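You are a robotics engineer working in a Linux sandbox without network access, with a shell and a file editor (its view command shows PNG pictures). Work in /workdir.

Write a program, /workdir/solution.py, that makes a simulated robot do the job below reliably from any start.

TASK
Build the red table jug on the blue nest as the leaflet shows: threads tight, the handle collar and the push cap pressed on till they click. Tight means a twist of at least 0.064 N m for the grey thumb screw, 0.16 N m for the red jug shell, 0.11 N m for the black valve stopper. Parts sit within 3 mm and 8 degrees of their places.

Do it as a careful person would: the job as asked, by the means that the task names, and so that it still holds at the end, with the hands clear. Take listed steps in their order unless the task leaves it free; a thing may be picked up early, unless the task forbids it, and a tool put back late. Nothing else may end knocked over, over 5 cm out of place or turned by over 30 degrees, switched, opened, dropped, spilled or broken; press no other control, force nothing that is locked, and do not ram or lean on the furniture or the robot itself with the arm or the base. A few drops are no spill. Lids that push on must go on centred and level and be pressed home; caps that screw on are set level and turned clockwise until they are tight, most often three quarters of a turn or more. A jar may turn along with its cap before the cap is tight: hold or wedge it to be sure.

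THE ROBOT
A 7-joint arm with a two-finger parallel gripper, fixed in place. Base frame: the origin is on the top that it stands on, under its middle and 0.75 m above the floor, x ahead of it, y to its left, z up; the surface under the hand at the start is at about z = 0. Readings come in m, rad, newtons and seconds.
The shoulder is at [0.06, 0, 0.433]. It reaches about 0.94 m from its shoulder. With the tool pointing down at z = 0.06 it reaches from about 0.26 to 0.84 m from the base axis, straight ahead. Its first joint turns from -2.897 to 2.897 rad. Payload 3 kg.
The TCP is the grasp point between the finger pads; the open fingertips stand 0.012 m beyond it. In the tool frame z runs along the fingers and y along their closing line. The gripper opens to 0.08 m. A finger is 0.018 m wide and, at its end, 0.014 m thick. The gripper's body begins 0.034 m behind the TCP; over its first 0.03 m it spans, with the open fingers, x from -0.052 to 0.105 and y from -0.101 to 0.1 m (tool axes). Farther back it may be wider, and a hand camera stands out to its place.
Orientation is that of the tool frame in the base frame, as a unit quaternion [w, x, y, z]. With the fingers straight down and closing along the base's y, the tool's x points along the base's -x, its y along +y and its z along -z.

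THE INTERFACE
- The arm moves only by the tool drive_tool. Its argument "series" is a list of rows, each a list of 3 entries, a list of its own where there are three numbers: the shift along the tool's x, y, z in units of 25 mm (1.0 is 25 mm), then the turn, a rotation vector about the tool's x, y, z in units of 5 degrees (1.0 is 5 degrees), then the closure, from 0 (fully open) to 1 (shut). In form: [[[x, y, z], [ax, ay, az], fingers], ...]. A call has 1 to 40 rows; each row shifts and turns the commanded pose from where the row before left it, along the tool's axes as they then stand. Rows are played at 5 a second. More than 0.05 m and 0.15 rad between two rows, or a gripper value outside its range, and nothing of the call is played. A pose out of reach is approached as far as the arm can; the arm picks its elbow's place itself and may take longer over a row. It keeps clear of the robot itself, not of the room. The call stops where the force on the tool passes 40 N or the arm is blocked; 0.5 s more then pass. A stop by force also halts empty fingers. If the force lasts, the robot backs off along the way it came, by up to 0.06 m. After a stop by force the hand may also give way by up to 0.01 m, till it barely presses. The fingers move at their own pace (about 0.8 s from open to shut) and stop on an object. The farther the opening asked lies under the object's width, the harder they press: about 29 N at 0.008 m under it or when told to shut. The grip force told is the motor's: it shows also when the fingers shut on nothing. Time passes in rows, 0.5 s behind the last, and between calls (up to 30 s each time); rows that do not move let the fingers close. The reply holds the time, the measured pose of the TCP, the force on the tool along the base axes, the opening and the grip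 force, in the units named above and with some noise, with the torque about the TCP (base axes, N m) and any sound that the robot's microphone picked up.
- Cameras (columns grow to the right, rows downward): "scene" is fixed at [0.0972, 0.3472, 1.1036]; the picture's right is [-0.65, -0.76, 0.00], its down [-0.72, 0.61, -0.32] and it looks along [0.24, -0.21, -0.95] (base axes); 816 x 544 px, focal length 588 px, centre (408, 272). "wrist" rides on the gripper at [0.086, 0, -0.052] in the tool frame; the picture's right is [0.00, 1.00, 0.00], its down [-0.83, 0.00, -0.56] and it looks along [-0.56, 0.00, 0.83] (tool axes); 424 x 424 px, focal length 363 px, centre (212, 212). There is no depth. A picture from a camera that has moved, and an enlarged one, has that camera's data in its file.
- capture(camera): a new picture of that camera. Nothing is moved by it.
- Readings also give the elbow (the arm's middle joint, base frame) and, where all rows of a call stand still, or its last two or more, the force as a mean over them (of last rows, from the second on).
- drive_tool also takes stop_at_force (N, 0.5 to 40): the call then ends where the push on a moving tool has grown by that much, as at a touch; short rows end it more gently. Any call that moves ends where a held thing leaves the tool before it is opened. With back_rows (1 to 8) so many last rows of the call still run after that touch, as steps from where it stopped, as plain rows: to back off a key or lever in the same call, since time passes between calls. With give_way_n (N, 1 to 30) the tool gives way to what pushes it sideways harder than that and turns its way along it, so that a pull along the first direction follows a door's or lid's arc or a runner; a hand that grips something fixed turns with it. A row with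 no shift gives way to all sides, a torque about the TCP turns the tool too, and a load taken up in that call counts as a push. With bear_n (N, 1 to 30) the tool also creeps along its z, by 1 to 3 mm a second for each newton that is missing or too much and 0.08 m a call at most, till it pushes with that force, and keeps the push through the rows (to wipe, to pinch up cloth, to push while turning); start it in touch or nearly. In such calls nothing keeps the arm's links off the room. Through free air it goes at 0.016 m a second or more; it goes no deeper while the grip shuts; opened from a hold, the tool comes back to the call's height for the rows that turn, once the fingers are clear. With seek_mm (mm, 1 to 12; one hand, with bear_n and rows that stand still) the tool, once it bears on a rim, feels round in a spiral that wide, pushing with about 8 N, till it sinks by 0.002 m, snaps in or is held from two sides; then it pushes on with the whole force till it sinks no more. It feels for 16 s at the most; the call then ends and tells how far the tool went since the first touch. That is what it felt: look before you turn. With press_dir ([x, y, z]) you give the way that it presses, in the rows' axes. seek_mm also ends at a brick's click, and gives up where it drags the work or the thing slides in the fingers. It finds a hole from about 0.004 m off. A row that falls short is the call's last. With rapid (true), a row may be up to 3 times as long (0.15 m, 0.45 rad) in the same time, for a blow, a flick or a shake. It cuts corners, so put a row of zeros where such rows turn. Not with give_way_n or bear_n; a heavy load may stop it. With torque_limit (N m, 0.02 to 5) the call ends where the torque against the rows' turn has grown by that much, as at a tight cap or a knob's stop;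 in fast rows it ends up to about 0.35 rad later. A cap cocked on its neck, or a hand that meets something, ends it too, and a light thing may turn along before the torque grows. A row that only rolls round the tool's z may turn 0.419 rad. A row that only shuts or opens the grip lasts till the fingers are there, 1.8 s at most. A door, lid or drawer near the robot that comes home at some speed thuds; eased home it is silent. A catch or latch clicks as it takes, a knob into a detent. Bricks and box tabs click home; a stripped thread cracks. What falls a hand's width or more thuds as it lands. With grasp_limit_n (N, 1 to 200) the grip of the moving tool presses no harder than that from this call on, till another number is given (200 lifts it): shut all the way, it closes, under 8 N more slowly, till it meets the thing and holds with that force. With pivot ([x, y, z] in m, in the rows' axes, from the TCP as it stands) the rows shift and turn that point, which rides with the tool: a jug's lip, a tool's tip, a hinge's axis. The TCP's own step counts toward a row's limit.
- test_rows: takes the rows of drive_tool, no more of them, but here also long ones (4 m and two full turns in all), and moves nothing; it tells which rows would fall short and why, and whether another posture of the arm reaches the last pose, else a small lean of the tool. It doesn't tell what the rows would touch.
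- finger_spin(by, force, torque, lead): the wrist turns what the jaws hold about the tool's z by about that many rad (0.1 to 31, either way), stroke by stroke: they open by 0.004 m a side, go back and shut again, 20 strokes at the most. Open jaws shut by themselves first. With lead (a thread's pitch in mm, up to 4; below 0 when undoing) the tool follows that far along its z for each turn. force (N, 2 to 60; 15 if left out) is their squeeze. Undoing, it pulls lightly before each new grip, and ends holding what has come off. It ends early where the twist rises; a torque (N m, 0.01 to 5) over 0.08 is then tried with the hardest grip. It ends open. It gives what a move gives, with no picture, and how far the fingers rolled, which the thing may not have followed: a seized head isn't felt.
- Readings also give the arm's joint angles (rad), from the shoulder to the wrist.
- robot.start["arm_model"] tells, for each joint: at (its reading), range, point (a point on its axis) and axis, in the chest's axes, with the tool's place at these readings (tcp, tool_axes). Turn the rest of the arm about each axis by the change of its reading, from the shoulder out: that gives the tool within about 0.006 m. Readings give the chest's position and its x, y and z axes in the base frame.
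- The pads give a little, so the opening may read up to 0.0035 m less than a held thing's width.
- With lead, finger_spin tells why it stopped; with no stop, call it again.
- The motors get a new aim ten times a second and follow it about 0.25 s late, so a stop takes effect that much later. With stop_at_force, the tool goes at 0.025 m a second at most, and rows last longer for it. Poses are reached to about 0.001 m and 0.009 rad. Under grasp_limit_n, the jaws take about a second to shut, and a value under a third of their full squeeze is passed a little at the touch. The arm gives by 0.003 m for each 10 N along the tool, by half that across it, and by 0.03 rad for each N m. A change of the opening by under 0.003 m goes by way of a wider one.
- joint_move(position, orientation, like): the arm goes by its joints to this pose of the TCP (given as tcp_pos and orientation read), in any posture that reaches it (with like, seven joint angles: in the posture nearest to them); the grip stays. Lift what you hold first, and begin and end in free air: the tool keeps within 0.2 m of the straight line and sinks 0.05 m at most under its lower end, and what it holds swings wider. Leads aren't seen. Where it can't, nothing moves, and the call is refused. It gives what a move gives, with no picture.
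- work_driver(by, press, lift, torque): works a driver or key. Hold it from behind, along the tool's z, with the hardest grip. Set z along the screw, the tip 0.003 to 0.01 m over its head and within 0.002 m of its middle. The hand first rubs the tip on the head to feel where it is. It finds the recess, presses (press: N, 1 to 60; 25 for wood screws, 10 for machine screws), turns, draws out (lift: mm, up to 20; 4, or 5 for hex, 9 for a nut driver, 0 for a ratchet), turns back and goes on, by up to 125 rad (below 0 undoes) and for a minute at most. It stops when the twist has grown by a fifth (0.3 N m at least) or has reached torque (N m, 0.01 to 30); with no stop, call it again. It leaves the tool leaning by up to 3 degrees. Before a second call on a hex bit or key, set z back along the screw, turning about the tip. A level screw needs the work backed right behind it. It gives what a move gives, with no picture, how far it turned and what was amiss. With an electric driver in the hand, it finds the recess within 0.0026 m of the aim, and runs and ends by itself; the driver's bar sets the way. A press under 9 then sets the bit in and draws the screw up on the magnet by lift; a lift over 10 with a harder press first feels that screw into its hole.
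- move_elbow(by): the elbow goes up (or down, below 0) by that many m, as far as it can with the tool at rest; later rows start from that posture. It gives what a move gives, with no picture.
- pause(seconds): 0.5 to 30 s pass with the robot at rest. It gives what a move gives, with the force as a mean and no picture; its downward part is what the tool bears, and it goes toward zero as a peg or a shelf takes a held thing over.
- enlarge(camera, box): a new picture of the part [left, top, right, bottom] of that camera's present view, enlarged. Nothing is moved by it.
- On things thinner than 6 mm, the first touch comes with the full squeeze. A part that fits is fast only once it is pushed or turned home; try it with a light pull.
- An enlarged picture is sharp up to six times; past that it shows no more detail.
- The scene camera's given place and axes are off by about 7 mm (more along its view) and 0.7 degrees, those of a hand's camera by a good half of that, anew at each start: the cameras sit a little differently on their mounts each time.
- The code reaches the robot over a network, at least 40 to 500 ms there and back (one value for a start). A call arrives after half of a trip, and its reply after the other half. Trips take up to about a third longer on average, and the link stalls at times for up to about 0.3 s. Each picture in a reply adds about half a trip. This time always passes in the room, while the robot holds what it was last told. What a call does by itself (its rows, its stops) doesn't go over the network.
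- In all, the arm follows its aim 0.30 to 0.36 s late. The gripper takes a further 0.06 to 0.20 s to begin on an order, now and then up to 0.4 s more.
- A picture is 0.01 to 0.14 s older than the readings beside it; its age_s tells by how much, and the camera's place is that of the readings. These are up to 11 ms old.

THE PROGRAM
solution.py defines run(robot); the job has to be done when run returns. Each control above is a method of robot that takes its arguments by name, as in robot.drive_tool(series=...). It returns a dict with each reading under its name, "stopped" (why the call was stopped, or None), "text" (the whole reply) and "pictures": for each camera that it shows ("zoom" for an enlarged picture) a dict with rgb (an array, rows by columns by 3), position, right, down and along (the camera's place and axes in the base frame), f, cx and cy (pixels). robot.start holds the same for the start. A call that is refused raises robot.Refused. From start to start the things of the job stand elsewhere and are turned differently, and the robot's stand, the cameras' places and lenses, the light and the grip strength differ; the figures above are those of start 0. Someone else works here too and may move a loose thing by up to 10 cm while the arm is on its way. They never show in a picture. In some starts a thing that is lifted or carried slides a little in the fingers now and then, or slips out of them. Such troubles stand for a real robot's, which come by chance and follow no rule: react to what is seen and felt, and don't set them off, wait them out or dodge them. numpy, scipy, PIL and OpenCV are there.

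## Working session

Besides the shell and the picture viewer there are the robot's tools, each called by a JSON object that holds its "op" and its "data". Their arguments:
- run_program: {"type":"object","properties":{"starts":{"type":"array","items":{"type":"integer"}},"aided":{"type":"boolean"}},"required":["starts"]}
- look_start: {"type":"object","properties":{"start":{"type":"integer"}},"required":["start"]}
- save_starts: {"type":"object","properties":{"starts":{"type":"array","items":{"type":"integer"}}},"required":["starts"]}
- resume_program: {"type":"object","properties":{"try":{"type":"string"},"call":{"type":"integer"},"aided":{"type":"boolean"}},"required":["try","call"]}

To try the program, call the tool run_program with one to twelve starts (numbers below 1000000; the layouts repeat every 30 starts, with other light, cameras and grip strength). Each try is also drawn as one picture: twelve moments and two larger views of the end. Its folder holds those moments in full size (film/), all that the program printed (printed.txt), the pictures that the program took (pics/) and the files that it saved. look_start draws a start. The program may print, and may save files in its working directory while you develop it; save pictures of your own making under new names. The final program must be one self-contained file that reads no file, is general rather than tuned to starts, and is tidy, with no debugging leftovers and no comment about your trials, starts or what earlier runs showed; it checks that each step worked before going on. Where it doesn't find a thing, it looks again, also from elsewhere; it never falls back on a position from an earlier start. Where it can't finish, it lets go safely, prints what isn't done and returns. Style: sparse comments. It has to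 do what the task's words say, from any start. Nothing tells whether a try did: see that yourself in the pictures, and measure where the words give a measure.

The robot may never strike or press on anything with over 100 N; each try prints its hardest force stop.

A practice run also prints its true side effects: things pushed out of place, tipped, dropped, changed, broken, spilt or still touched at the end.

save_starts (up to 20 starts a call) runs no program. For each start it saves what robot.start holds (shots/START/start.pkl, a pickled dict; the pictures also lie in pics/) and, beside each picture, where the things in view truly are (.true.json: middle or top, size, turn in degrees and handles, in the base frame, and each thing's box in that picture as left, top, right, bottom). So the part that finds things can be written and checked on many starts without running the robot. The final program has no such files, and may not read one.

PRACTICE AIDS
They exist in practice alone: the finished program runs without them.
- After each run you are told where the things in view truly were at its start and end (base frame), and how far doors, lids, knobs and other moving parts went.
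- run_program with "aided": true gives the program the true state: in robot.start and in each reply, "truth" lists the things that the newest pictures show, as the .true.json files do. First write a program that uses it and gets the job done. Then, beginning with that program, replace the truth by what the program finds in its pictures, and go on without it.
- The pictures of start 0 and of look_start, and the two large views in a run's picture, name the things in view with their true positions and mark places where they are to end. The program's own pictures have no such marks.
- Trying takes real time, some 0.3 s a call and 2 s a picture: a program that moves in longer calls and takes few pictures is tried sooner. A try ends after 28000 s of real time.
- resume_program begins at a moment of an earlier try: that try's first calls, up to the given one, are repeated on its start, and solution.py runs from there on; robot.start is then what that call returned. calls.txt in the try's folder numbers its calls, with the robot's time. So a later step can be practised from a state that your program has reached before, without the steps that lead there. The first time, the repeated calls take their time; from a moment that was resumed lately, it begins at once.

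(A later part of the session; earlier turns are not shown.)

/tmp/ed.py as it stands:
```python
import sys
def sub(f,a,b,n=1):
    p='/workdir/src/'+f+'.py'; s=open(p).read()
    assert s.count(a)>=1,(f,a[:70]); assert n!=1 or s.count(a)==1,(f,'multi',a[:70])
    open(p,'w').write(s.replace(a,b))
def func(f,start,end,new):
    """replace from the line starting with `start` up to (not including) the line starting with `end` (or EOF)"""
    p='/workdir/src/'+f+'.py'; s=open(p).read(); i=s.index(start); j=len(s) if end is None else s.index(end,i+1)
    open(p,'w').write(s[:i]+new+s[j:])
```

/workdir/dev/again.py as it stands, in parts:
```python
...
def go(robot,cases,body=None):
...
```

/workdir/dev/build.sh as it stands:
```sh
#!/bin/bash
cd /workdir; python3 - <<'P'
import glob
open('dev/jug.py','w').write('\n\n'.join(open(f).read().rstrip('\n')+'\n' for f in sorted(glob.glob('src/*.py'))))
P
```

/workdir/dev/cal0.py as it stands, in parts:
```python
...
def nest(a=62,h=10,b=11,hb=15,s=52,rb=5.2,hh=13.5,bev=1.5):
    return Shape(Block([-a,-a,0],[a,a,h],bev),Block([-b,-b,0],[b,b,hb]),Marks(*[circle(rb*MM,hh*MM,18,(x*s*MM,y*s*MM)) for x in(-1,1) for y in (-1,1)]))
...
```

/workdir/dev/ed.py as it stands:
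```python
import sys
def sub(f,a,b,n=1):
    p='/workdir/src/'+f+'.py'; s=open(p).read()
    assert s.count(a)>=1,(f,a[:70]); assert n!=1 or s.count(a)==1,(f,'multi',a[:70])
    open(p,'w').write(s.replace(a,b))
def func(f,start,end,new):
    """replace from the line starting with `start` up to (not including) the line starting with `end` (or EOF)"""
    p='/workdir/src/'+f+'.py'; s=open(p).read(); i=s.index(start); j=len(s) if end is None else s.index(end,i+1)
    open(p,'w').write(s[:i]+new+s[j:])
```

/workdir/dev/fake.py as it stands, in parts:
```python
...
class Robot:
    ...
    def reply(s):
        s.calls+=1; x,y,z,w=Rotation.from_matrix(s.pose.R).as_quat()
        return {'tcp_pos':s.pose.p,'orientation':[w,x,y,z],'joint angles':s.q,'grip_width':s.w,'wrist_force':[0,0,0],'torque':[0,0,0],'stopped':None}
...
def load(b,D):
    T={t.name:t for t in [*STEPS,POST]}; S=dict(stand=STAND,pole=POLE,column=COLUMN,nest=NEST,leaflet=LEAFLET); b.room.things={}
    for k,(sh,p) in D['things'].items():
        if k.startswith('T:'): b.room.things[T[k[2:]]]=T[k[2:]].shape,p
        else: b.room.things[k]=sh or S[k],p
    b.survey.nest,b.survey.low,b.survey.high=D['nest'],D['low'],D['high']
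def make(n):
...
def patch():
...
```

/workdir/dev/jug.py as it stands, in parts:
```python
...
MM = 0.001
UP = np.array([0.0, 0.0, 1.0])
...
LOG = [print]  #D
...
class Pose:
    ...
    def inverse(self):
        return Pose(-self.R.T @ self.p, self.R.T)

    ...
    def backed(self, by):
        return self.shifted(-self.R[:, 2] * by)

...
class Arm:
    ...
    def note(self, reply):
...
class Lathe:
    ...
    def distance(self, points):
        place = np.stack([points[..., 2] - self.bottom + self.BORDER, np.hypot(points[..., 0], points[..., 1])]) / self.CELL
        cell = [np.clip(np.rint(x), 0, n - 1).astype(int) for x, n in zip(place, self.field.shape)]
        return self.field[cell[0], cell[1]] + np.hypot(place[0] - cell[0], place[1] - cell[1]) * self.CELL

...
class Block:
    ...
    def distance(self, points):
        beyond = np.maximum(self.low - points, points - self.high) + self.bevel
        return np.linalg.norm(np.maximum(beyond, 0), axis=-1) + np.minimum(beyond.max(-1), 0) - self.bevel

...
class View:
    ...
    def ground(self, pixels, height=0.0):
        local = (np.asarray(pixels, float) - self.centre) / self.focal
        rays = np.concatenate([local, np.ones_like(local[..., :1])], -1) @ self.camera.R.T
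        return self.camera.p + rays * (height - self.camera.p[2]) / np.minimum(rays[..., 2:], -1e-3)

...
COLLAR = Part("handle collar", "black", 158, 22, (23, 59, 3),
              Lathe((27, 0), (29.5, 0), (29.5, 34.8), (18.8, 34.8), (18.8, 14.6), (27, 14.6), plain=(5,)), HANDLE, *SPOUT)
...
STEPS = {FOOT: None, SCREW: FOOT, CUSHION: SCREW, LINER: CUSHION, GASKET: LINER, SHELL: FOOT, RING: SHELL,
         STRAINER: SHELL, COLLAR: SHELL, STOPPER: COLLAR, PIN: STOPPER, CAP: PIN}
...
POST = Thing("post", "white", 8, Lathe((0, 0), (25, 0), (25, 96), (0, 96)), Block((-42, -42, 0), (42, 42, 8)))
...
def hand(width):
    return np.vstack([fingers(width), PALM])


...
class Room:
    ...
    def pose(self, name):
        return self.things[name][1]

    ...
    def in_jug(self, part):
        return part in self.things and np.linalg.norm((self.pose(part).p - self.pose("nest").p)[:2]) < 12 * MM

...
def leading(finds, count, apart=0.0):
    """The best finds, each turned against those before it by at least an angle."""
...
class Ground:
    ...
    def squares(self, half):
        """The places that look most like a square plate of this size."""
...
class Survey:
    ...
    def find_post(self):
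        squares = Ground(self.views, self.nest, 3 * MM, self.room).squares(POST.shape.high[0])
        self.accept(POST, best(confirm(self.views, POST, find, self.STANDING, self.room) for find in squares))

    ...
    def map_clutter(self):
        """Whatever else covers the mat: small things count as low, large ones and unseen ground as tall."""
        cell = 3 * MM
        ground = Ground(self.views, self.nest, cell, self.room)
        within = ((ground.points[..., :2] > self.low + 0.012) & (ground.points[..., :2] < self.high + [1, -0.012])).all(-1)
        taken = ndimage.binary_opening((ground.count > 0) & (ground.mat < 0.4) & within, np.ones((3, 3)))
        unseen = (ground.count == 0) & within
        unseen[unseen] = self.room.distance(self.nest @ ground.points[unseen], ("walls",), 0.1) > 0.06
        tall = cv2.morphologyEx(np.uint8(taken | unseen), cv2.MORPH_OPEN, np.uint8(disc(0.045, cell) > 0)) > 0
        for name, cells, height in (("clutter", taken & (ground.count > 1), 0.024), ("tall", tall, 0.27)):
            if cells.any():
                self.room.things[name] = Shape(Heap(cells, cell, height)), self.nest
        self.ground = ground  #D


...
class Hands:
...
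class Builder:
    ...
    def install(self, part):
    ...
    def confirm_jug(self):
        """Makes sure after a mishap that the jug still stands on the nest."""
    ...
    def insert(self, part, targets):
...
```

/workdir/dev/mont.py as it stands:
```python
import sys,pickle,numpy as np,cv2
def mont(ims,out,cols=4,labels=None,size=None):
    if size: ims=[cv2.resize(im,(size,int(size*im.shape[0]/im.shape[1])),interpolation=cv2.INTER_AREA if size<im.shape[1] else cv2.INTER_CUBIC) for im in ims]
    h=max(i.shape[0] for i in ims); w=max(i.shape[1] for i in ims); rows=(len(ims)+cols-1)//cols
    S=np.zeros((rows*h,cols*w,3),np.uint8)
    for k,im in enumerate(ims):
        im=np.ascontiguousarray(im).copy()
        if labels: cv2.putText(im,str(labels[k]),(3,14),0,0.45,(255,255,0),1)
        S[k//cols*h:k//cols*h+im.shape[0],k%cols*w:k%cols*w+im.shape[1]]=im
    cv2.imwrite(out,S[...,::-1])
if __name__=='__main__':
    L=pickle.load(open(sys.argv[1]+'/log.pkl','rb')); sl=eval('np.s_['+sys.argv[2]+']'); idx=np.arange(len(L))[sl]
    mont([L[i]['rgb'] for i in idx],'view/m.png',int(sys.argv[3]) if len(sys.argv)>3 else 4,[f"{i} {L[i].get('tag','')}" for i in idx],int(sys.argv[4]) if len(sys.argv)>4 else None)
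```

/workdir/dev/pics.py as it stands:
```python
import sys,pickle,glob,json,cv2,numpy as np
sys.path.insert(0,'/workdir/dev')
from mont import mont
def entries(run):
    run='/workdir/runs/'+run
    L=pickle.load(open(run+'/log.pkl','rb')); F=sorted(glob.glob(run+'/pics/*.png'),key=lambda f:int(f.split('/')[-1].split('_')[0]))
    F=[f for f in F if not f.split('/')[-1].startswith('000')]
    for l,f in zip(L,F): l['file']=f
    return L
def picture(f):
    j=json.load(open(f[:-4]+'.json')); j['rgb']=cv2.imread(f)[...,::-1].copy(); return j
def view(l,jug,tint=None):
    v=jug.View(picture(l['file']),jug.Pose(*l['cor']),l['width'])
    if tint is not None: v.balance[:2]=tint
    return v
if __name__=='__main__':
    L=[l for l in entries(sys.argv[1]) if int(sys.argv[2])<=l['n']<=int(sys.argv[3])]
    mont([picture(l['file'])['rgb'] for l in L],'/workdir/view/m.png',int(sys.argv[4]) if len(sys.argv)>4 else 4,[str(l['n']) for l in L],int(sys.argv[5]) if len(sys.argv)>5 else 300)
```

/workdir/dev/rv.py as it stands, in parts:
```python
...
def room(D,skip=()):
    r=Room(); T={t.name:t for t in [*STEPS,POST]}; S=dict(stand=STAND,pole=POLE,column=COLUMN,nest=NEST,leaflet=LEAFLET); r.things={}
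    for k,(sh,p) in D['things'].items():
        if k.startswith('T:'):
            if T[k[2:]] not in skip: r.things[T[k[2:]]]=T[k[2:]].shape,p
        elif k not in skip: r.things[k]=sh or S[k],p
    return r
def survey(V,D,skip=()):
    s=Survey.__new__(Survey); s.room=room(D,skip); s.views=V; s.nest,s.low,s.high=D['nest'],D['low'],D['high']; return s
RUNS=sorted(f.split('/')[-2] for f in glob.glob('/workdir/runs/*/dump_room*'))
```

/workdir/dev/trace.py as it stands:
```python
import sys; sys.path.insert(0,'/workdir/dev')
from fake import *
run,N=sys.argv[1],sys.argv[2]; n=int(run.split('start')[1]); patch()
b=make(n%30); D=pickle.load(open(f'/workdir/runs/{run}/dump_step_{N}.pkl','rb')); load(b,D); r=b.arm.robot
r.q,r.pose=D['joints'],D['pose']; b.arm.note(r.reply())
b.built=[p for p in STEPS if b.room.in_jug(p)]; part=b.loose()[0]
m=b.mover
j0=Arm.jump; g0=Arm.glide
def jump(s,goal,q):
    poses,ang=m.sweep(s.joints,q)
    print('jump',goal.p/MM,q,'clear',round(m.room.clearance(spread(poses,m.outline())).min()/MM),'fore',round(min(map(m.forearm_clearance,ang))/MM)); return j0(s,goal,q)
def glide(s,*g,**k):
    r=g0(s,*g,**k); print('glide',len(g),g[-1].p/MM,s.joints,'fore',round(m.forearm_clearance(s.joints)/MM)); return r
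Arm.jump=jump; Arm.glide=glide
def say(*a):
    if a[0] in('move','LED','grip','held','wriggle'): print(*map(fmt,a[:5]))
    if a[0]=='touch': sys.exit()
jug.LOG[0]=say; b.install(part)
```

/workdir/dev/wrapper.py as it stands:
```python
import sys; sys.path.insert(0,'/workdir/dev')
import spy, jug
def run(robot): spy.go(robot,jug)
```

```bash
cd /workdir; sed -n 556,562p runs/041_start253/calls.txt; sed -n 590,594p runs/041_start253/calls.txt; cd dev; python3 trace.py 041_start253 554 | head -12; cat > /tmp/r5.py <<'EOF'
import sys; sys.path.insert(0,'/workdir/dev')
from fake import *
patch(); b=make(13); D=pickle.load(open('/workdir/runs/041_start253/dump_step_554.pkl','rb')); load(b,D); r=b.arm.robot
r.q,r.pose=D['joints'],D['pose']; b.arm.note(r.reply()); b.built=[p for p in STEPS if b.room.in_jug(p)]
print('post',b.room.pose(POST).p/MM)
def ap(s,part,hold):
    T=s.room.pose(part)@hold.stance; H=hand(hold.opening); print(T.R)
    for back in (50,35,22,10,0):
        P=T.backed(back*MM)@H; d=s.room.distance(P,(part,)); i=d.argmin(); print(back,d.min()/MM,H[i]/MM,P[i]/MM, 'post in tool',T.backed(back*MM).inverse()@(s.room.pose(POST).p+UP*.092)/MM)
    sys.exit()
Hands.approach=ap; jug.LOG[0]=lambda *a:None; b.install(COLLAR)
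EOF
python3 /tmp/r5.py; cd ..; python3 dev/pics.py 041_start253 556 592 4 420
```

```text
556 976.1 s joint_move
557 978.0 s drive_tool
558 978.4 s capture
559 980.7 s drive_tool
560 982.0 s pause
561 983.7 s drive_tool
562 986.0 s pause
590 1050.6 s drive_tool
591 1050.8 s capture
592 1053.2 s drive_tool
593 1054.5 s pause
594 1056.1 s drive_tool
move handle collar park slant 0.12
jump [399.37 120.92 202.65] [ 0.35 -0.01  0.    2.83  0.36  0.35 -0.25] clear 40 fore 50
glide 2 [399.37 120.92  87.65] [ 0.11  0.46  0.29  2.7   0.67 -0.   -0.56] fore 50
glide 1 [398.09 124.14  59.86] [ 0.07  0.58  0.33  2.66  0.65 -0.09 -0.56] fore 50
glide 1 [397.23 126.33  41.01] [ 0.05  0.65  0.34  2.63  0.63 -0.14 -0.56] fore 50
glide 1 [397.09 126.68  38.03] [ 0.05  0.67  0.34  2.63  0.63 -0.14 -0.56] fore 50
grip handle collar [0. 0. 0.] 0.60 59.00
glide 1 [397.09 126.68  60.03] [ 0.08  0.58  0.33  2.66  0.65 -0.09 -0.55] fore 50
held handle collar [ 0. -0.  0.] 0.00 0.60
glide 1 [397.09 126.68  85.03] [ 0.12  0.47  0.3   2.7   0.67 -0.02 -0.54] fore 50
jump [453.44  85.18  83.11] [ 0.08  0.49  0.13  2.57  0.28  0.16 -1.11] clear 23 fore 50
jump [482.62  28.18  85.03] [ 0.05  0.51  0.01  2.48  0.01  0.29 -1.52] clear 40 fore 50
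post [ 205.55 -296.07    0.  ]
[[-0.97 -0.25 -0.05]
 [-0.26  0.96  0.12]
 [ 0.01  0.12 -0.99]]
50 40.0 [-9.  35.5 -9. ] [399.52 156.26 100.81] post in tool [ 294.18 -350.77  -43.46]
35 40.0 [-9.  35.5 -9. ] [398.83 157.99  85.92] post in tool [ 294.18 -350.77  -58.46]
22 28.18607742635664 [-9.  35.5 12. ] [397.28 161.9   52.19] post in tool [ 294.18 -350.77  -71.46]
10 16.27830365188595 [-9.  35.5 12. ] [396.74 163.28  40.28] post in tool [ 294.18 -350.77  -83.46]
0 6.355158839827034 [-9.  35.5 12. ] [396.28 164.43  30.36] post in tool [ 294.18 -350.77  -93.46]
```

View /workdir/view/m.png

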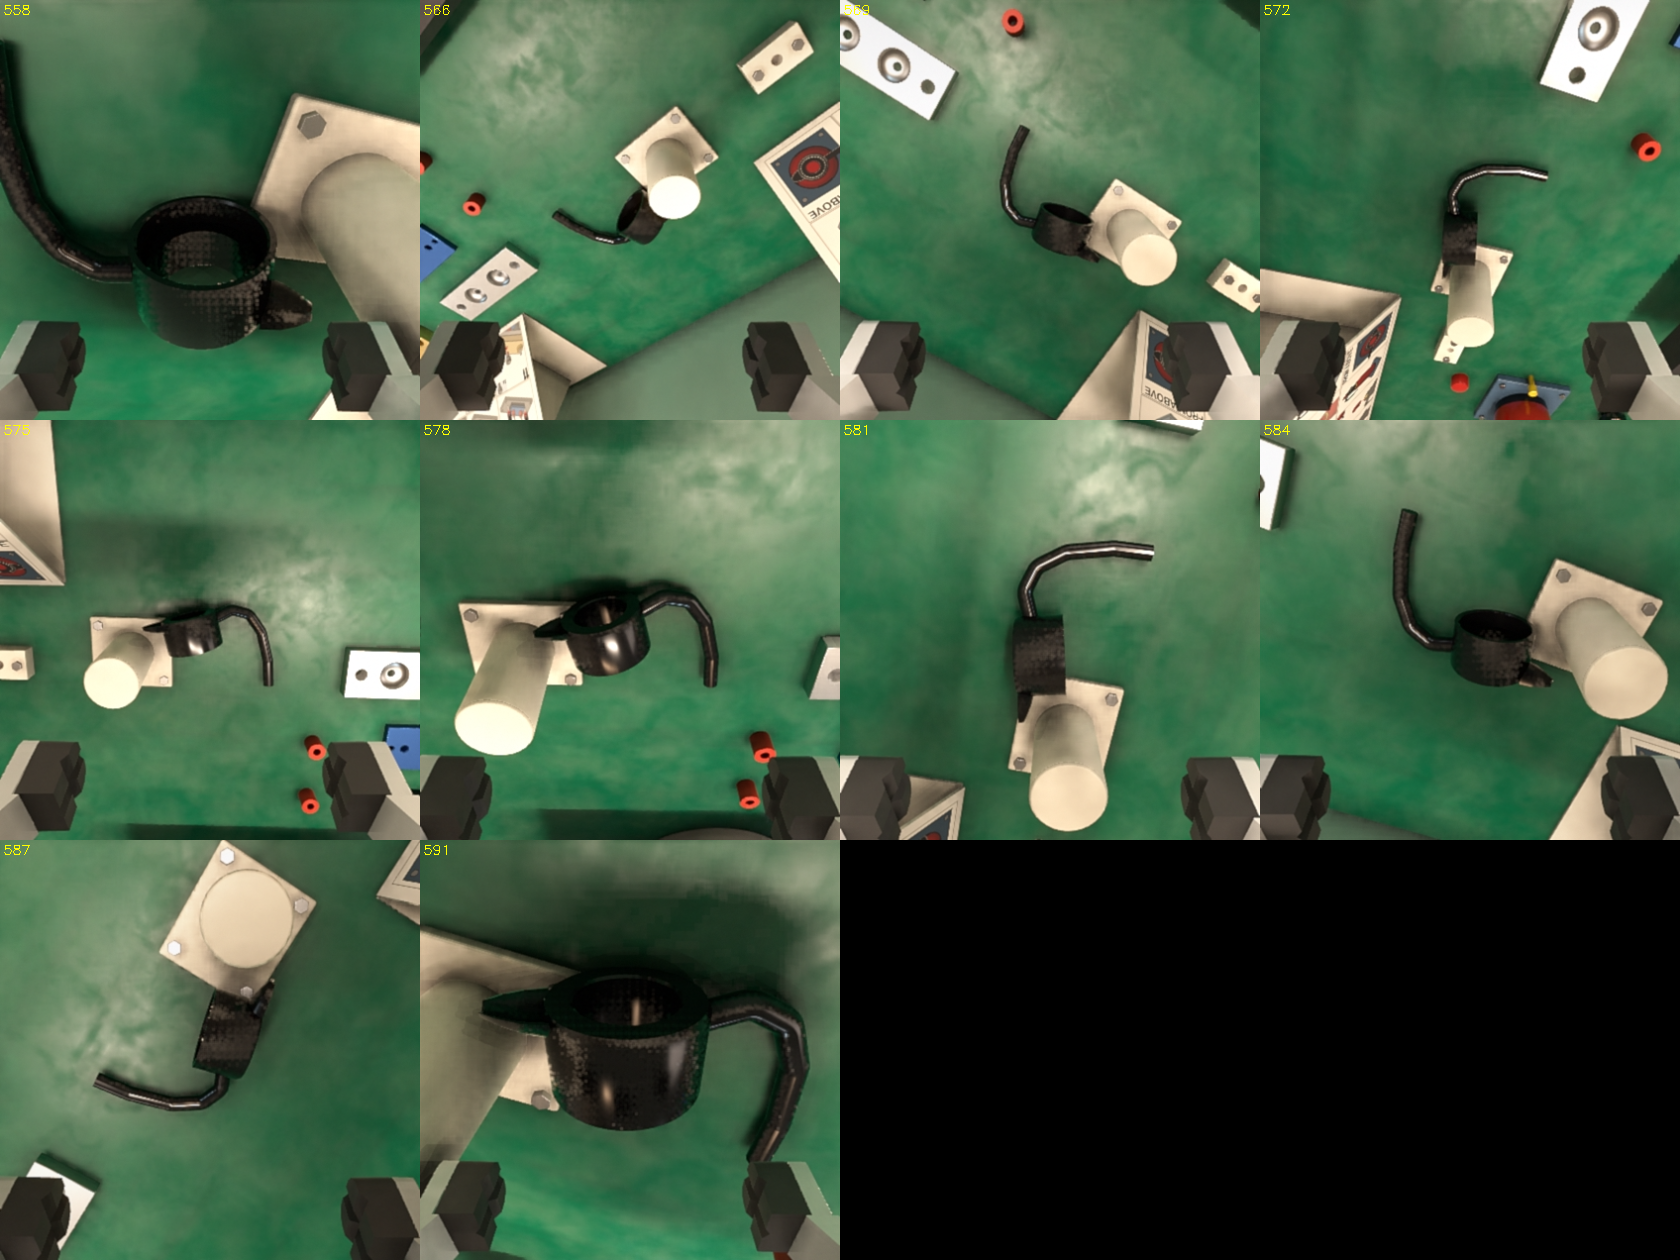

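```bash
cd /workdir; sed -n '1,/def close_views/p' src/h_survey.py; sed -n 1,24p runs/041_start253/log.txt | cut -c1-160
```

```text
# ---------------------------------------------------------------- the bench

class Ground:
    """Where the views show the bare mat, on a plan round the nest."""

    def __init__(self, views, frame, cell, room):
        self.frame, self.cell, self.points = frame, cell, grid((0, 0), 0.81, cell, 0)
        self.mat, self.count, total = np.zeros((3, *self.points.shape[:2]), np.float32)
        for view in views:
            covered = np.zeros_like(view.clear)
            for name, (shape, pose) in room.things.items():
                if isinstance(name, Thing) or name in ("stand", "nest", "leaflet"):
                    cv2.fillConvexPoly(covered, cv2.convexHull(np.rint(view.project(pose @ shape.skin)).astype(np.int32)), 1)
            pixels = view.project(frame @ self.points)
            seen = view.shows(pixels) & (sample(cv2.dilate(covered, np.ones((9, 9))), pixels) == 0)
            fit = view.colour("mat", pixels) * seen
            self.mat, self.count, total = np.maximum(self.mat, fit), self.count + seen, total + fit
        self.share = total / np.maximum(self.count, 1)

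    def leaflet(self):
        """The pose of the middle of the leaflet's front edge, beyond the nest, and how well its outline matches."""
        taken, field = np.where(self.count > 0, 1 - self.mat, 0.5), grid((0, 0), 0.26, self.cell, 0)
        finds = []
        for yaw in (np.arange(4)[:, None] * TAU / 4 + np.radians(np.arange(-6, 7, 1.5))).ravel():
            if self.frame.p @ self.frame.R @ yawed(yaw)[:, 1] < 0:
                continue
            x, y, _ = np.moveaxis(field @ yawed(yaw), -1, 0)
            inside, ahead = (np.abs(x) < 0.21) & (y > 0) & (y < 0.12), (np.abs(x) < 0.21) & (y > -0.03) & (y < 0)
            beside = (np.abs(x) > 0.21) & (np.abs(x) < 0.25) & (y > 0) & (y < 0.06)
            scores = smeared(taken, np.float32(inside / inside.sum() - (ahead / ahead.sum() + beside / beside.sum()) / 2))
            x, y, _ = np.moveaxis(self.points @ yawed(yaw), -1, 0)
            scores[(y < 0.1) | (y > 0.45) | (np.abs(x) > 0.3)] = 0
            finds.append(Find(scores.max(), self.frame @ Pose(self.points[peak(scores)], yawed(yaw))))
        return best(finds)

    def squares(self, half):
        """The places that look most like a square plate of this size."""
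        reach = np.abs(grid((0, 0), half + 0.015, self.cell, 0)).max(-1)
        inside, around = reach < half, reach > half + self.cell
        taken = np.where(self.count > 0, 1 - self.mat, 0.4)
        scores = smeared(taken, (inside / inside.sum() - around / around.sum()).astype(np.float32))
        tops = (scores == ndimage.maximum_filter(scores, len(reach))) & (scores > 0.3)
        return leading([Find(score, self.frame @ Pose(point)) for score, point in zip(scores[tops], self.points[tops])], 4)

    def edge(self, axis, side):
        """Where the mat ends to one side of the nest, or else as far as it was seen."""
        places = side * np.moveaxis(self.points[..., axis], axis, 0)[::side, 0]
        seen = np.moveaxis((self.count > 0) & (np.abs(self.points[..., 1 - axis]) < 0.56), axis, 0)[::side]
        share = np.moveaxis(self.share, axis, 0)[::side]
        span = round(0.018 / self.cell)
        both = seen[:-span] & seen[span:]
        drops = ((share[:-span] - share[span:]) * both).sum(1) / np.maximum(both.sum(1), 0.15 / self.cell)
        drops = ndimage.uniform_filter1d(drops, span) * (places[:-span] > 0.28)
        if drops.max() > 0.2:
            return side * (places[drops.argmax()] + span * self.cell / 2)
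        return side * places[(share * seen).sum(1) > 0.05 / self.cell].max()


class Survey:
    """Finds the nest, the bench's furniture and the parts."""
    SURE = 0.93
    STANDING, ASKEW = np.array([4 * MM, 4 * MM, 0, 0, 0, 0]), np.array([3 * MM] * 3 + [0.07] * 3)

    def __init__(self, eyes):
        self.eyes, self.mover, self.arm, self.room = eyes, eyes.mover, eyes.arm, eyes.mover.room
        self.views = []
        self.nest = self.low = self.high = None

    def look_round(self):
        room, self.views = self.room, []
        room.forget()
        self.find_nest()
        self.calibrate(0.46, np.linspace(-1.8, 3.4, 7))
        self.map_bench()
        self.views += self.sweep(0)
        self.map_bench()
        room.floor = 0.15
        self.calibrate(0.25, (-1.2, 0.9, 3.0))
        self.map_bench()
        if not self.find_standing():
            room.floor = 0.28
            self.mover.rise(0.32)
            self.views += self.sweep(1)
            room.floor = 0.15
            self.find_standing()
        self.find_post()
        for part in STEPS:
            if part not in room.things and part is not COLLAR:
                self.hunt(part, self.standing(part, self.views, self.places()))
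        self.find_collar()
        self.map_clutter()
        room.floor = 0.0

    def find_nest(self):
        """Finds the nest from high above, where nothing stands in the way."""
        arm, eyes = self.arm, self.eyes
        views = [View(arm.robot.start["pictures"][camera]) for camera in ("scene", "wrist")]
        self.room.things["camera"] = Shape(Block((-60, -60, -60), (60, 60, 60), 30)), views[0].camera
        self.mover.rise(0.34)
        self.room.floor = 0.28
        for bearing in (None, 0.0, 0.9, -0.9, 1.7, -1.7):
            if bearing is not None:
                self.mover.travel(Pose(0.38 * spoke(np.array(bearing)) + 0.4 * UP, pointing(bearing, 0.2)))
                views = views[-4:] + [eyes.shoot(), eyes.scene()]
            near, score = spot_nest(views)
            if score > (0.8 if bearing is None else 0.55) and eyes.aim(near, 0.44, heading(near), 0.2):
                (self.nest, score), = match_nest([eyes.shoot()], near)
                log('nest', self.nest.p, score)  #D
                if score > 0.45:
                    return
        raise Trouble("the nest wasn't found")

    def calibrate(self, distance, sides):
        eyes = self.eyes
        for shift in (0, 0.4, -0.3):
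            self.views += eyes.orbit(self.nest.p + 0.012 * UP, distance, np.array(sides) + shift, skip=("nest",))
            eyes.tint = np.median([view.balance[:2] for view in self.views], 0)
            for view in self.views:
                view.balance[:2] = eyes.tint
            views = [view for view in self.views if view.shows(view.project(self.nest @ BOLTS)).all()]
            matches = [(view, pose) for view, (pose, score) in zip(views, match_nest(views, self.nest.p)) if score > 0.4]
            if len(matches) < 3:
                continue
            yaw = heading(self.nest.R[:, 0])
            nest = Pose(self.nest.p, yawed(yaw + wrap(heading(matches[0][1].R[:, 0]) - yaw, TAU / 4)))
            nest, correction, score = calibrate(views, nest, eyes.correction, matches)
            log('cal', len(views), len(matches), nest.p / MM, np.degrees(heading(nest.R[:, 0])), correction.p / MM, np.degrees(turn_of(correction.R)), score, reading_bias(self.views) / MM)  #D
            if score > 0.45:
                self.nest, eyes.correction, self.arm.bias = nest, correction, reading_bias(self.views)
                self.arm.note(self.arm.reply)
                for view in self.views:
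                    view.camera = view.given @ correction
                return
        raise Trouble("the nest couldn't be measured")

    def map_bench(self):
        """The leaflet stands at the back; that tells the nest's right and left, and where to expect walls."""
        things = self.room.things
        things.pop("leaflet", None)
        leaflet = Ground(self.views, self.nest, 6 * MM, self.room).leaflet()
        if leaflet.score < 0.4:
            raise Trouble("the leaflet wasn't found")
        quarters = np.round(heading(self.nest.R.T @ leaflet.pose.R[:, 0]) / (TAU / 4))
        self.nest = self.nest @ Pose(R=yawed(quarters * TAU / 4))
        things["nest"] = NEST, self.nest
        things["leaflet"] = LEAFLET, refit(self.views, SHEET, leaflet.pose, [10 * MM, 8 * MM, 0, 0, 0, 0.03])[0]
        ground = Ground(self.views, self.nest, 4.5 * MM, self.room)
        self.low, self.high = (np.array([ground.edge(axis, side) for axis in (0, 1)]) for side in (-1, 1))
        left, back = self.low[0] / MM + 5, self.high[1] / MM - 5
        things["walls"] = Shape(Block((-1500, back, 0), (1500, 1500, 1500)), Block((-1500, -1500, 0), (left, 1500, 1500))), self.nest
        log('bench', np.degrees(heading(self.nest.R[:, 0])), leaflet.score, self.nest.inverse() @ leaflet.pose.p / MM, self.low / MM, self.high / MM)  #D

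    def sweep(self, phase):
        """Pictures of the whole bench."""
        views = []
        for i, y in enumerate((0.22, 0.02, -0.18)):
            for j, x in enumerate(np.linspace(-0.42, 0.42, 5)[::(-1) ** i]):
                point = self.nest @ [x, y, 0.03]
                if np.linalg.norm(point) > 0.17 and self.eyes.aim(point, 0.45, heading(point) + 0.5 * (-1) ** (i + j + phase) + phase, 0.3):
                    views.append(self.eyes.shoot())
        return views

    def places(self, near=None, half=0.0):
        if near is not None:
            return grid(near, half, 3 * MM, 0)
        x, y = np.meshgrid(*[np.arange(max(a, -0.7), min(b, 0.7), 4 * MM) for a, b in zip(self.low, self.high)], indexing="ij")
        return self.nest @ np.stack([x, y, np.zeros_like(x)], -1)

    def vacant(self, thing, pose):
        """Whether no other known thing stands there."""
        return (all(np.linalg.norm((pose @ thing.shape.core - place @ shape.core)[:2]) > 0.9 * shape.solids[0].radius
                    for shape, place in self.room.near(pose.p * [1, 1, 0], thing, COLLAR))
                and self.room.distance(pose @ thing.shape.skin, (thing, "clutter", "tall", "nest")).min() > -6 * MM)

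    def standing(self, thing, views, places):
        """Likely places where the thing stands upright, the best first."""
        shape, axes = thing.shape, self.nest.R
        spots = [spot for spot in blobs(views, thing, places, True) if self.room.distance(spot[None] + 0.02 * UP, ("clutter", "tall")) > 0]
        finds = [Search(views, thing, spot + shape.core[2] * UP, 0.015).lying(axes) for spot in spots[:9]]
        finds = [find for find in finds if find.score > 0.25 and self.vacant(thing, find.pose)]
        finds = finds[:2] + leading(finds[2:], 2)
        return leading([confirm(views, thing, find, self.STANDING, self.room) for find in finds], 3)

    def spots(self, part, views, places):
        """The places where most of the part's colour lies."""
        return [spot for spot in blobs(views, part, places, False) if self.room.distance(spot[None] + 0.02 * UP, ("clutter", "tall")) > 0
                and self.vacant(part, Pose(spot + 0.5 * UP - part.shape.core))][:3]

    def fallen(self, part, views, spots, rests=None):
        """Likely poses of the part lying in any way near the spots, the best first."""
        finds = []
        for spot in spots:
            search = Search(views, part, spot + min(part.shape.high[1], part.top / 2) * UP, min(0.5 * part.shape.span, 0.03) + 0.006)
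            finds += search.any_way(part.shape.rests if rests is None else rests)
        return leading([confirm(views, part, find, self.ASKEW, self.room) for find in leading(finds, 4)], 3)

    def find_standing(self):
        """Finds the parts that stand upright on the mat; tells whether none is missing."""
        wanted = [part for part in STEPS if part is not COLLAR and part not in self.room.things]
        finds = [(find, part) for part in wanted for find in self.standing(part, self.views, self.places())]
        for find, part in sorted(finds, key=lambda pair: -pair[0].score):
            if find.score > self.SURE and part not in self.room.things and self.vacant(part, find.pose):
                self.accept(part, find)
        return all(part in self.room.things for part in wanted)

    def find_post(self):
        squares = Ground(self.views, self.nest, 3 * MM, self.room).squares(POST.shape.high[0])
        self.accept(POST, best(confirm(self.views, POST, find, self.STANDING, self.room) for find in squares))

    def find_collar(self):
        if POST in self.room.things:
            hung = self.room.pose(POST).raised(POST.shape.high[2] - COLLAR.shape.solids[0].section[4, 1])
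            search = Search(self.views, COLLAR, hung.p, 0.02)
            find = best(search.match(pose, 3 * MM) for pose in turned(hung, 48))
            log('hung', find.score)  #D
            if find.score > 0.3 and self.accept(COLLAR, confirm(self.close_views(COLLAR, find.pose), COLLAR, find, self.ASKEW, self.room)):
                return
        self.hunt(COLLAR, self.fallen(COLLAR, self.views, self.spots(COLLAR, self.views, self.places())))

    def accept(self, thing, find):
        log('accept', thing.name, find.score, find.pose and find.pose.p / MM, find.pose and find.pose.R[2])  #D
        if find.score > self.SURE:
            self.room.put(thing, find.pose)
        return find.score > self.SURE

    def close_views(self, thing, pose):
5 #4 nest [0.21 0.47 0.  ] 0.96
11 #6 forearm [[ 2.45  0.29 -0.93  2.08  0.3   0.91  2.  ] 45.29] [[ 2.47  0.3  -0.96  2.08  0.32  0.91  1.98] 41.72] [[ 2.48  0.3  -0.96  2.08  0.32  0.91  1.9
35 #24 cal 7 7 [205.83 468.95   0.  ] -0.07 [ 1.49  2.07 -4.15] [ 0.2  -0.01 -0.09] 0.77 [-0.37  0.73  0.  ]
35 #24 bench -90.07 0.73 [ 12. 240.   0.] [-562.5 -351. ] [589.5 423. ]
104 #65 bench -90.07 0.97 [-18. 246.   0.] [-576.  -355.5] [612. 441.]
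122 #74 cal 13 13 [205.83 469.06   0.  ] -89.98 [ 1.82 -0.5  -2.79] [-0.11 -0.04 -0.17] 0.77 [-0.44  0.77  0.  ]
122 #74 bench -89.98 0.95 [-18. 246.   0.] [-576.  -355.5] [612. 441.]
122 #74 accept cushion 1.56 [ 41.69 597.45  -0.  ] [-0. -0.  1.]
122 #74 accept valve pin 1.54 [214.77 398.09  -0.  ] [0. 0. 1.]
122 #74 accept trim ring 1.48 [309.14 264.01  -0.  ] [0. 0. 1.]
122 #74 accept thumb screw 1.48 [372.43 729.94   0.  ] [-0.  0.  1.]
122 #74 accept push cap 1.46 [324.11 437.78  -0.  ] [0. 0. 1.]
122 #74 accept jug shell 1.43 [157.3  743.1   -0.02] [0. 0. 1.]
122 #74 accept jug foot 1.38 [247.22 598.4    0.  ] [ 0. -0.  1.]
122 #74 accept valve stopper 1.32 [ 29.98 465.15  -0.  ] [-0. -0.  1.]
122 #74 accept neck gasket 1.26 [ 73.93 359.46  -0.  ] [ 0. -0.  1.]
122 #74 accept glass liner 1.16 [383.91 594.36   0.  ] [-0.  0.  1.]
122 #74 accept tea strainer 1.12 [262.81 347.18  -0.  ] [0. 0. 1.]
122 #74 accept post 1.39 [ 205.55 -296.07   -0.  ] [-0.  0.  1.]
122 #74 hung 0.15
122 #74 hunt handle collar 1.22 [410.24 113.96   0.  ]
172 #87 accept handle collar 1.24 [396.68 127.71  29.1 ] [ 0.29  0.96 -0.01]
172 #87 ===== jug foot
183 #90    true [246. 599.  13.] 110.00 0 [ 0. 26.] tcp [218.2 587.1 132.6]
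```

```bash
cd /workdir/dev; cat > posts.py <<'EOF'
from fake import *
rows=[]
for f in sorted(glob.glob('/workdir/runs/0[3-9]*/dump_room*')):
    D=pickle.load(open(f,'rb')); T=D['things']; N=D['nest'].inverse()
    p=N@T['T:post'][1].p/MM if 'T:post' in T else np.zeros(3); l=N@T['leaflet'][1].p/MM
    rows.append((f.split('/')[3],*p[:2],*l[:2],*(np.array(D['low'])/MM),*(np.array(D['high'])/MM)))
A=np.array([r[1:] for r in rows]); med=np.median(A,0); print(len(A),med)
for r,a in zip(rows,A):
    if (np.abs(a-med)>[8,8,50,25,25,40,400,25]).any(): print(r[0],a.round())
EOF
python3 posts.py
```

```text
53 [ 270.16  175.28  -20.82  239.88 -576.   -355.5   612.    441.  ]
031_start154 [ 270.  175.  -87.  242. -576. -356.  612.  446.]
033_start189 [ 270.  175.   44.  240. -576. -356.  612.  441.]
039_start214 [ 270.  175.  -87.  243. -576. -356.  612.  441.]
039_start216 [ 767.   -5.   -6.  243. -576. -356.  612.  441.]
040_start239 [ 267.  176.  -31.  214. -576. -356.  612.  441.]
041_start239 [ 267.  176.  -31.  214. -576. -356.  612.  441.]
041_start244 [ 270.  175.  -86.  242. -576. -356.  612.  441.]
041_start253 [ 765.   -0.  -12.  246. -576. -356.  612.  441.]
```

```bash
cd /workdir; cat > /tmp/e5.py <<'EOF'
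import sys; sys.path.insert(0,'/workdir/dev')
from ed import *
sub('h_survey','''    def squares(self, half):
        """The places that look most like a square plate of this size."""
''','''    def squares(self, half, low, high):
        """The places within these bounds that look most like a square plate of this size."""
''')
sub('h_survey','''(scores > 0.3)
        return leading(''','''(scores > 0.3) & self.within(low, high)
        return leading(''')
sub('h_survey','''    def leaflet(self):
''','''    def within(self, low, high):
        return ((self.points[..., :2] > low) & (self.points[..., :2] < high)).all(-1)

    def leaflet(self):
''')
sub('h_survey',".squares(POST.shape.high[0])",".squares(POST.shape.high[0], self.low, self.high)")
sub('h_survey',"within = ((ground.points[..., :2] > self.low + 0.012) & (ground.points[..., :2] < self.high + [1, -0.012])).all(-1)","within = ground.within(self.low + 0.012, self.high + [1, -0.012])")
EOF
python3 /tmp/e5.py; bash dev/build.sh; cat dev/rv.py; cat dev/again.py
```

```text
"""Rebuilds the survey's views of a run."""
import sys,pickle,glob,json; sys.path.insert(0,'/workdir/dev')
import numpy as np, cv2, jug
from jug import *
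from pics import entries
np.set_printoptions(precision=2,suppress=True,linewidth=200)
LAY=pickle.load(open('/workdir/dev/layouts.pkl','rb'))
def picture(f):
    j=json.load(open(f[:-4]+'.json')); j['rgb']=cv2.imread(f)[...,::-1].copy(); return j
def load(run):
    L=entries(run); run='/workdir/runs/'+run; f=glob.glob(run+'/dump_room*')[0]; D=pickle.load(open(f,'rb')); last=int(f.split('_')[-1][:-4])
    cor=Pose(*[l for l in L if l['n']<=last][-1]['cor']); V=[]
    for l in L:
        if l['n']>last or l['cam']!='wrist' or l['kind']!='capture': continue
        v=View(picture(l['file']),cor,l['width']); v.balance[:2]=D['tint']; v.n=l['n']; V.append(v)
    return V,D,LAY[int(run.split('start')[1])%30]
def room(D,skip=()):
    r=Room(); T={t.name:t for t in [*STEPS,POST]}; S=dict(stand=STAND,pole=POLE,column=COLUMN,nest=NEST,leaflet=LEAFLET); r.things={}
    for k,(sh,p) in D['things'].items():
        if k.startswith('T:'):
            if T[k[2:]] not in skip: r.things[T[k[2:]]]=T[k[2:]].shape,p
        elif k not in skip: r.things[k]=sh or S[k],p
    return r
def survey(V,D,skip=()):
    s=Survey.__new__(Survey); s.room=room(D,skip); s.views=V; s.nest,s.low,s.high=D['nest'],D['low'],D['high']; return s
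RUNS=sorted(f.split('/')[-2] for f in glob.glob('/workdir/runs/*/dump_room*'))
"""Resumes a try at the start of a step: restores the Builder from that try's dumps and log."""
import sys,pickle,glob,re; sys.path.insert(0,'/workdir/dev')
import numpy as np, jug, spy
from jug import *
T={t.name:t for t in [*STEPS,POST]}; S=dict(stand=STAND,pole=POLE,column=COLUMN,nest=NEST,leaflet=LEAFLET)
def nums(s): return np.array([float(x) for x in re.findall(r'-?\d+\.?\d*',s)])
def where(run,name):
    """last moving call before the step"""
    n,t=[(int(l.split()[1][1:]),float(l.split()[0])) for l in open(f'/workdir/runs/{run}/log.txt') if '=====' in l and l.strip().endswith(name)][0]
    C=[l.split() for l in open(f'/workdir/runs/{run}/calls.txt') if l[0].isdigit()]
    c=[c for c in C if float(c[1])<=t+.51 and c[3] in('drive_tool','joint_move','pause')][-1]
    return n,int(c[0]),float(c[1])
def restore(b,run,name):
    n,_,_=where(run,name); d=f'/workdir/runs/{run}'; f=glob.glob(f'{d}/dump_step_{n}.pkl')
    D=pickle.load(open((f or glob.glob(d+'/dump_room*'))[0],'rb')); b.room.things={}
    for k,(sh,p) in D['things'].items():
        if k.startswith('T:'): b.room.things[T[k[2:]]]=T[k[2:]].shape,p
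        else: b.room.things[k]=sh or S[k],p
    b.survey.nest,b.survey.low,b.survey.high,b.eyes.tint=D['nest'],D['low'],D['high'],D['tint']
    L=[l for l in pickle.load(open(d+'/log.pkl','rb')) if l['n']<=n]; b.eyes.correction=Pose(*L[-1]['cor'])
    lines=[l for l in open(d+'/log.txt') if l[0].isdigit() and int(l.split()[1][1:])<=n]
    b.arm.bias=nums([l for l in lines if ' cal ' in l][-1].split('[')[-1])*MM
    b.built=list(itertools.takewhile(lambda p:not p.name.endswith(name),STEPS))
    if not f:
        for p in b.built:
            v=[l for l in lines if ' inspect '+p.name in l][-1].split('['); foot,top=nums(v[1])[:3]*MM,nums(v[2])[:3]*MM
            axis=unit(top-foot); b.room.put(p,Pose(foot,turn(np.cross(UP,axis))@b.survey.nest.R))
        for p in b.loose():
            if any(' move '+p.name in l for l in lines):
                t=[t for l in L for t in l['truth'] or () if t['name'].endswith(p.name)][-1]; b.room.things.pop(p,None); b.last_seen[p]=np.array(t['centre'])
def go(robot,cases,body=None):
    run,first,last=min(cases,key=lambda c:abs(where(c[0],c[1])[2]-robot.start['time']))
    def f(s):
        s.start=pickle.load(open(f"/workdir/shots/{run.split('start')[1]}/start.pkl",'rb')); s.start.pop('truth',None); s.limit+=1000
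        b=Builder(s); restore(b,run,first); b.arm.rest(); print(run)
        if body: return body(b,s)
        for part in b.loose():
            log('=====',part.name); b.install(part); b.built.append(part)
            if part.name.endswith(last): break
    spy.go(robot,jug,f)
if __name__=='__main__':
    for r in sys.argv[2:]: print(r,where(r,sys.argv[1]))
```

```bash
cd /workdir/dev; cat > /tmp/r6.py <<'EOF'
import sys; sys.path.insert(0,'/workdir/dev')
from rv import *
jug.LOG[0]=lambda *a: out.append(a[2]) if a[0]=='accept' else None
for run in [r for r in RUNS if r[:3] in('039','040','041')]:
    try: V,D,L=load(run)
    except Exception as e: print(run,'skip'); continue
    out=[]; s=survey(V[:33],D,(POST,COLLAR,'clutter','tall')); s.find_post()
    print(run[4:],(s.nest.inverse()@s.room.pose(POST).p/MM).round()[:2] if POST in s.room.things else None,round(out[0],2),end='; ')
EOF
python3 /tmp/r6.py; cd ..; cat > solution.py <<'EOF'
import sys; sys.path.insert(0,'/workdir/dev')
from again import *
def run(robot):
    def body(b,s):
        b.arm.closure=0
        try: b.confirm_jug(); print('standing')
        except Lost as e: print(e)
        print(open('log.txt').read()[-300:])
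    go(robot,[('041_start244','collar','collar')],body)
EOF
sed -n 1141,1152p runs/041_start244/calls.txt
```

```text
start214 [270. 175.] 1.44; start215 [270. 176.] 1.45; start216 [271. 176.] 1.2; start223 [270. 175.] 1.35; start225 [270. 175.] 1.5; start226 [270. 175.] 1.44; start228 [270. 175.] 1.44; start229 [270. 175.] 1.46; start230 [270. 175.] 1.44; start231 [270. 176.] 1.41; start232 [271. 175.] 1.44; start221 [273. 177.] 1.25; start222 [273. 175.] 1.25; start224 [274. 176.] 1.26; start227 [273. 177.] 1.16; start233 [270. 175.] 1.46; start234 [270. 175.] 1.47; start235 [271. 175.] 1.45; start236 [270. 174.] 1.45; start237 [271. 175.] 1.43; start238 [270. 176.] 1.36; start239 [267. 177.] 1.26; start234 [271. 175.] 1.48; start238 [269. 176.] 1.37; start239 [267. 176.] 1.31; start240 [273. 177.] 1.23; start244 [270. 175.] 1.46; start245 [270. 175.] 1.45; start247 [270. 175.] 1.47; start248 [270. 175.] 1.4; start252 [266. 177.] 1.32; start253 [270. 175.] 1.38; start258 [270. 175.] 1.45; 1141 1649.8 s drive_tool
1142 1651.0 s pause
1143 1652.3 s drive_tool
1144 1654.2 s drive_tool
1145 1655.7 s drive_tool
1146 1657.9 s pause
1147 1659.2 s drive_tool
1148 1662.1 s joint_move
1149 1663.2 s drive_tool
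1150 1663.4 s capture
1151 1666.9 s joint_move
1152 1668.0 s drive_tool
```

{"op": "save_starts", "data": {"starts": [244]}}

```text
shots/244: start.pkl, pics/000_scene.true.json, pics/000_wrist.true.json
```

```bash
cd /workdir; sed -i 's/b.arm.closure=0/b.arm.closure=1/' solution.py
```

```text
(no output)
```

{"op": "resume_program", "data": {"try": "041_start244", "call": 660, "aided": true}}

```text
start 244: the program ran to its end; ended at 1037 s after 10 calls; force stops 0; side effects: tj collar is still touched; picture: runs/051_start244/film.png
truly, at the start (base frame, m): black jug foot middle [0.428, 0.323, 0.013], turned -155.0 degrees; brown rubber cushion middle [0.523, 0.399, 0.01], turned 42.0 degrees; wide glass liner middle [0.568, 0.117, 0.056], turned 50.0 degrees; white neck gasket middle [0.36, 0.231, 0.006], turned -130.0 degrees; gold trim ring middle [0.284, 0.032, 0.005], turned -97.0 degrees; steel tea strainer middle [0.285, -0.104, 0.023], turned -11.0 degrees; yellow valve pin middle [0.483, 0.154, 0.015], turned -32.0 degrees; grey thumb screw middle [0.65, 0.383, 0.013], turned -41.0 degrees; red jug shell middle [0.706, 0.223, 0.072], turned 139.0 degrees; black handle collar middle [0.331, -0.297, 0.025], turned 79.0 degrees; black valve stopper middle [0.506, 0.009, 0.014], turned -173.0 degrees; red push cap middle [0.299, 0.204, 0.009], turned -57.0 degrees
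truly, at the end (base frame, m): black jug foot middle [0.374, 0.178, 0.059], turned -165.0 degrees; gold trim ring middle [0.336, 0.306, 0.036], turned 176.0 degrees; steel tea strainer middle [0.328, 0.329, 0.026], turned 30.0 degrees; yellow valve pin middle [0.483, 0.154, 0.015], turned -32.0 degrees; red jug shell middle [0.353, 0.248, 0.046], turned 19.0 degrees; black handle collar middle [0.427, -0.002, 0.367], turned 22.0 degrees; black valve stopper middle [0.506, 0.009, 0.014], turned -173.0 degrees; red push cap middle [0.299, 0.204, 0.009], turned -57.0 degrees; jug leaflet middle [0.702, -0.063, 0.133], turned -137.0 degrees
041_start244
the jug has been knocked off its nest
1022 #1 HEARD thud
1037 #10 JUG 3 -0.02

sim 1037 real 18 cpu 1 mem 125 ['1022:HEARD thud']
```

```bash
cd /workdir
bash dev/build.sh; cp dev/wrapper.py solution.py
```

```text
(no output)
```

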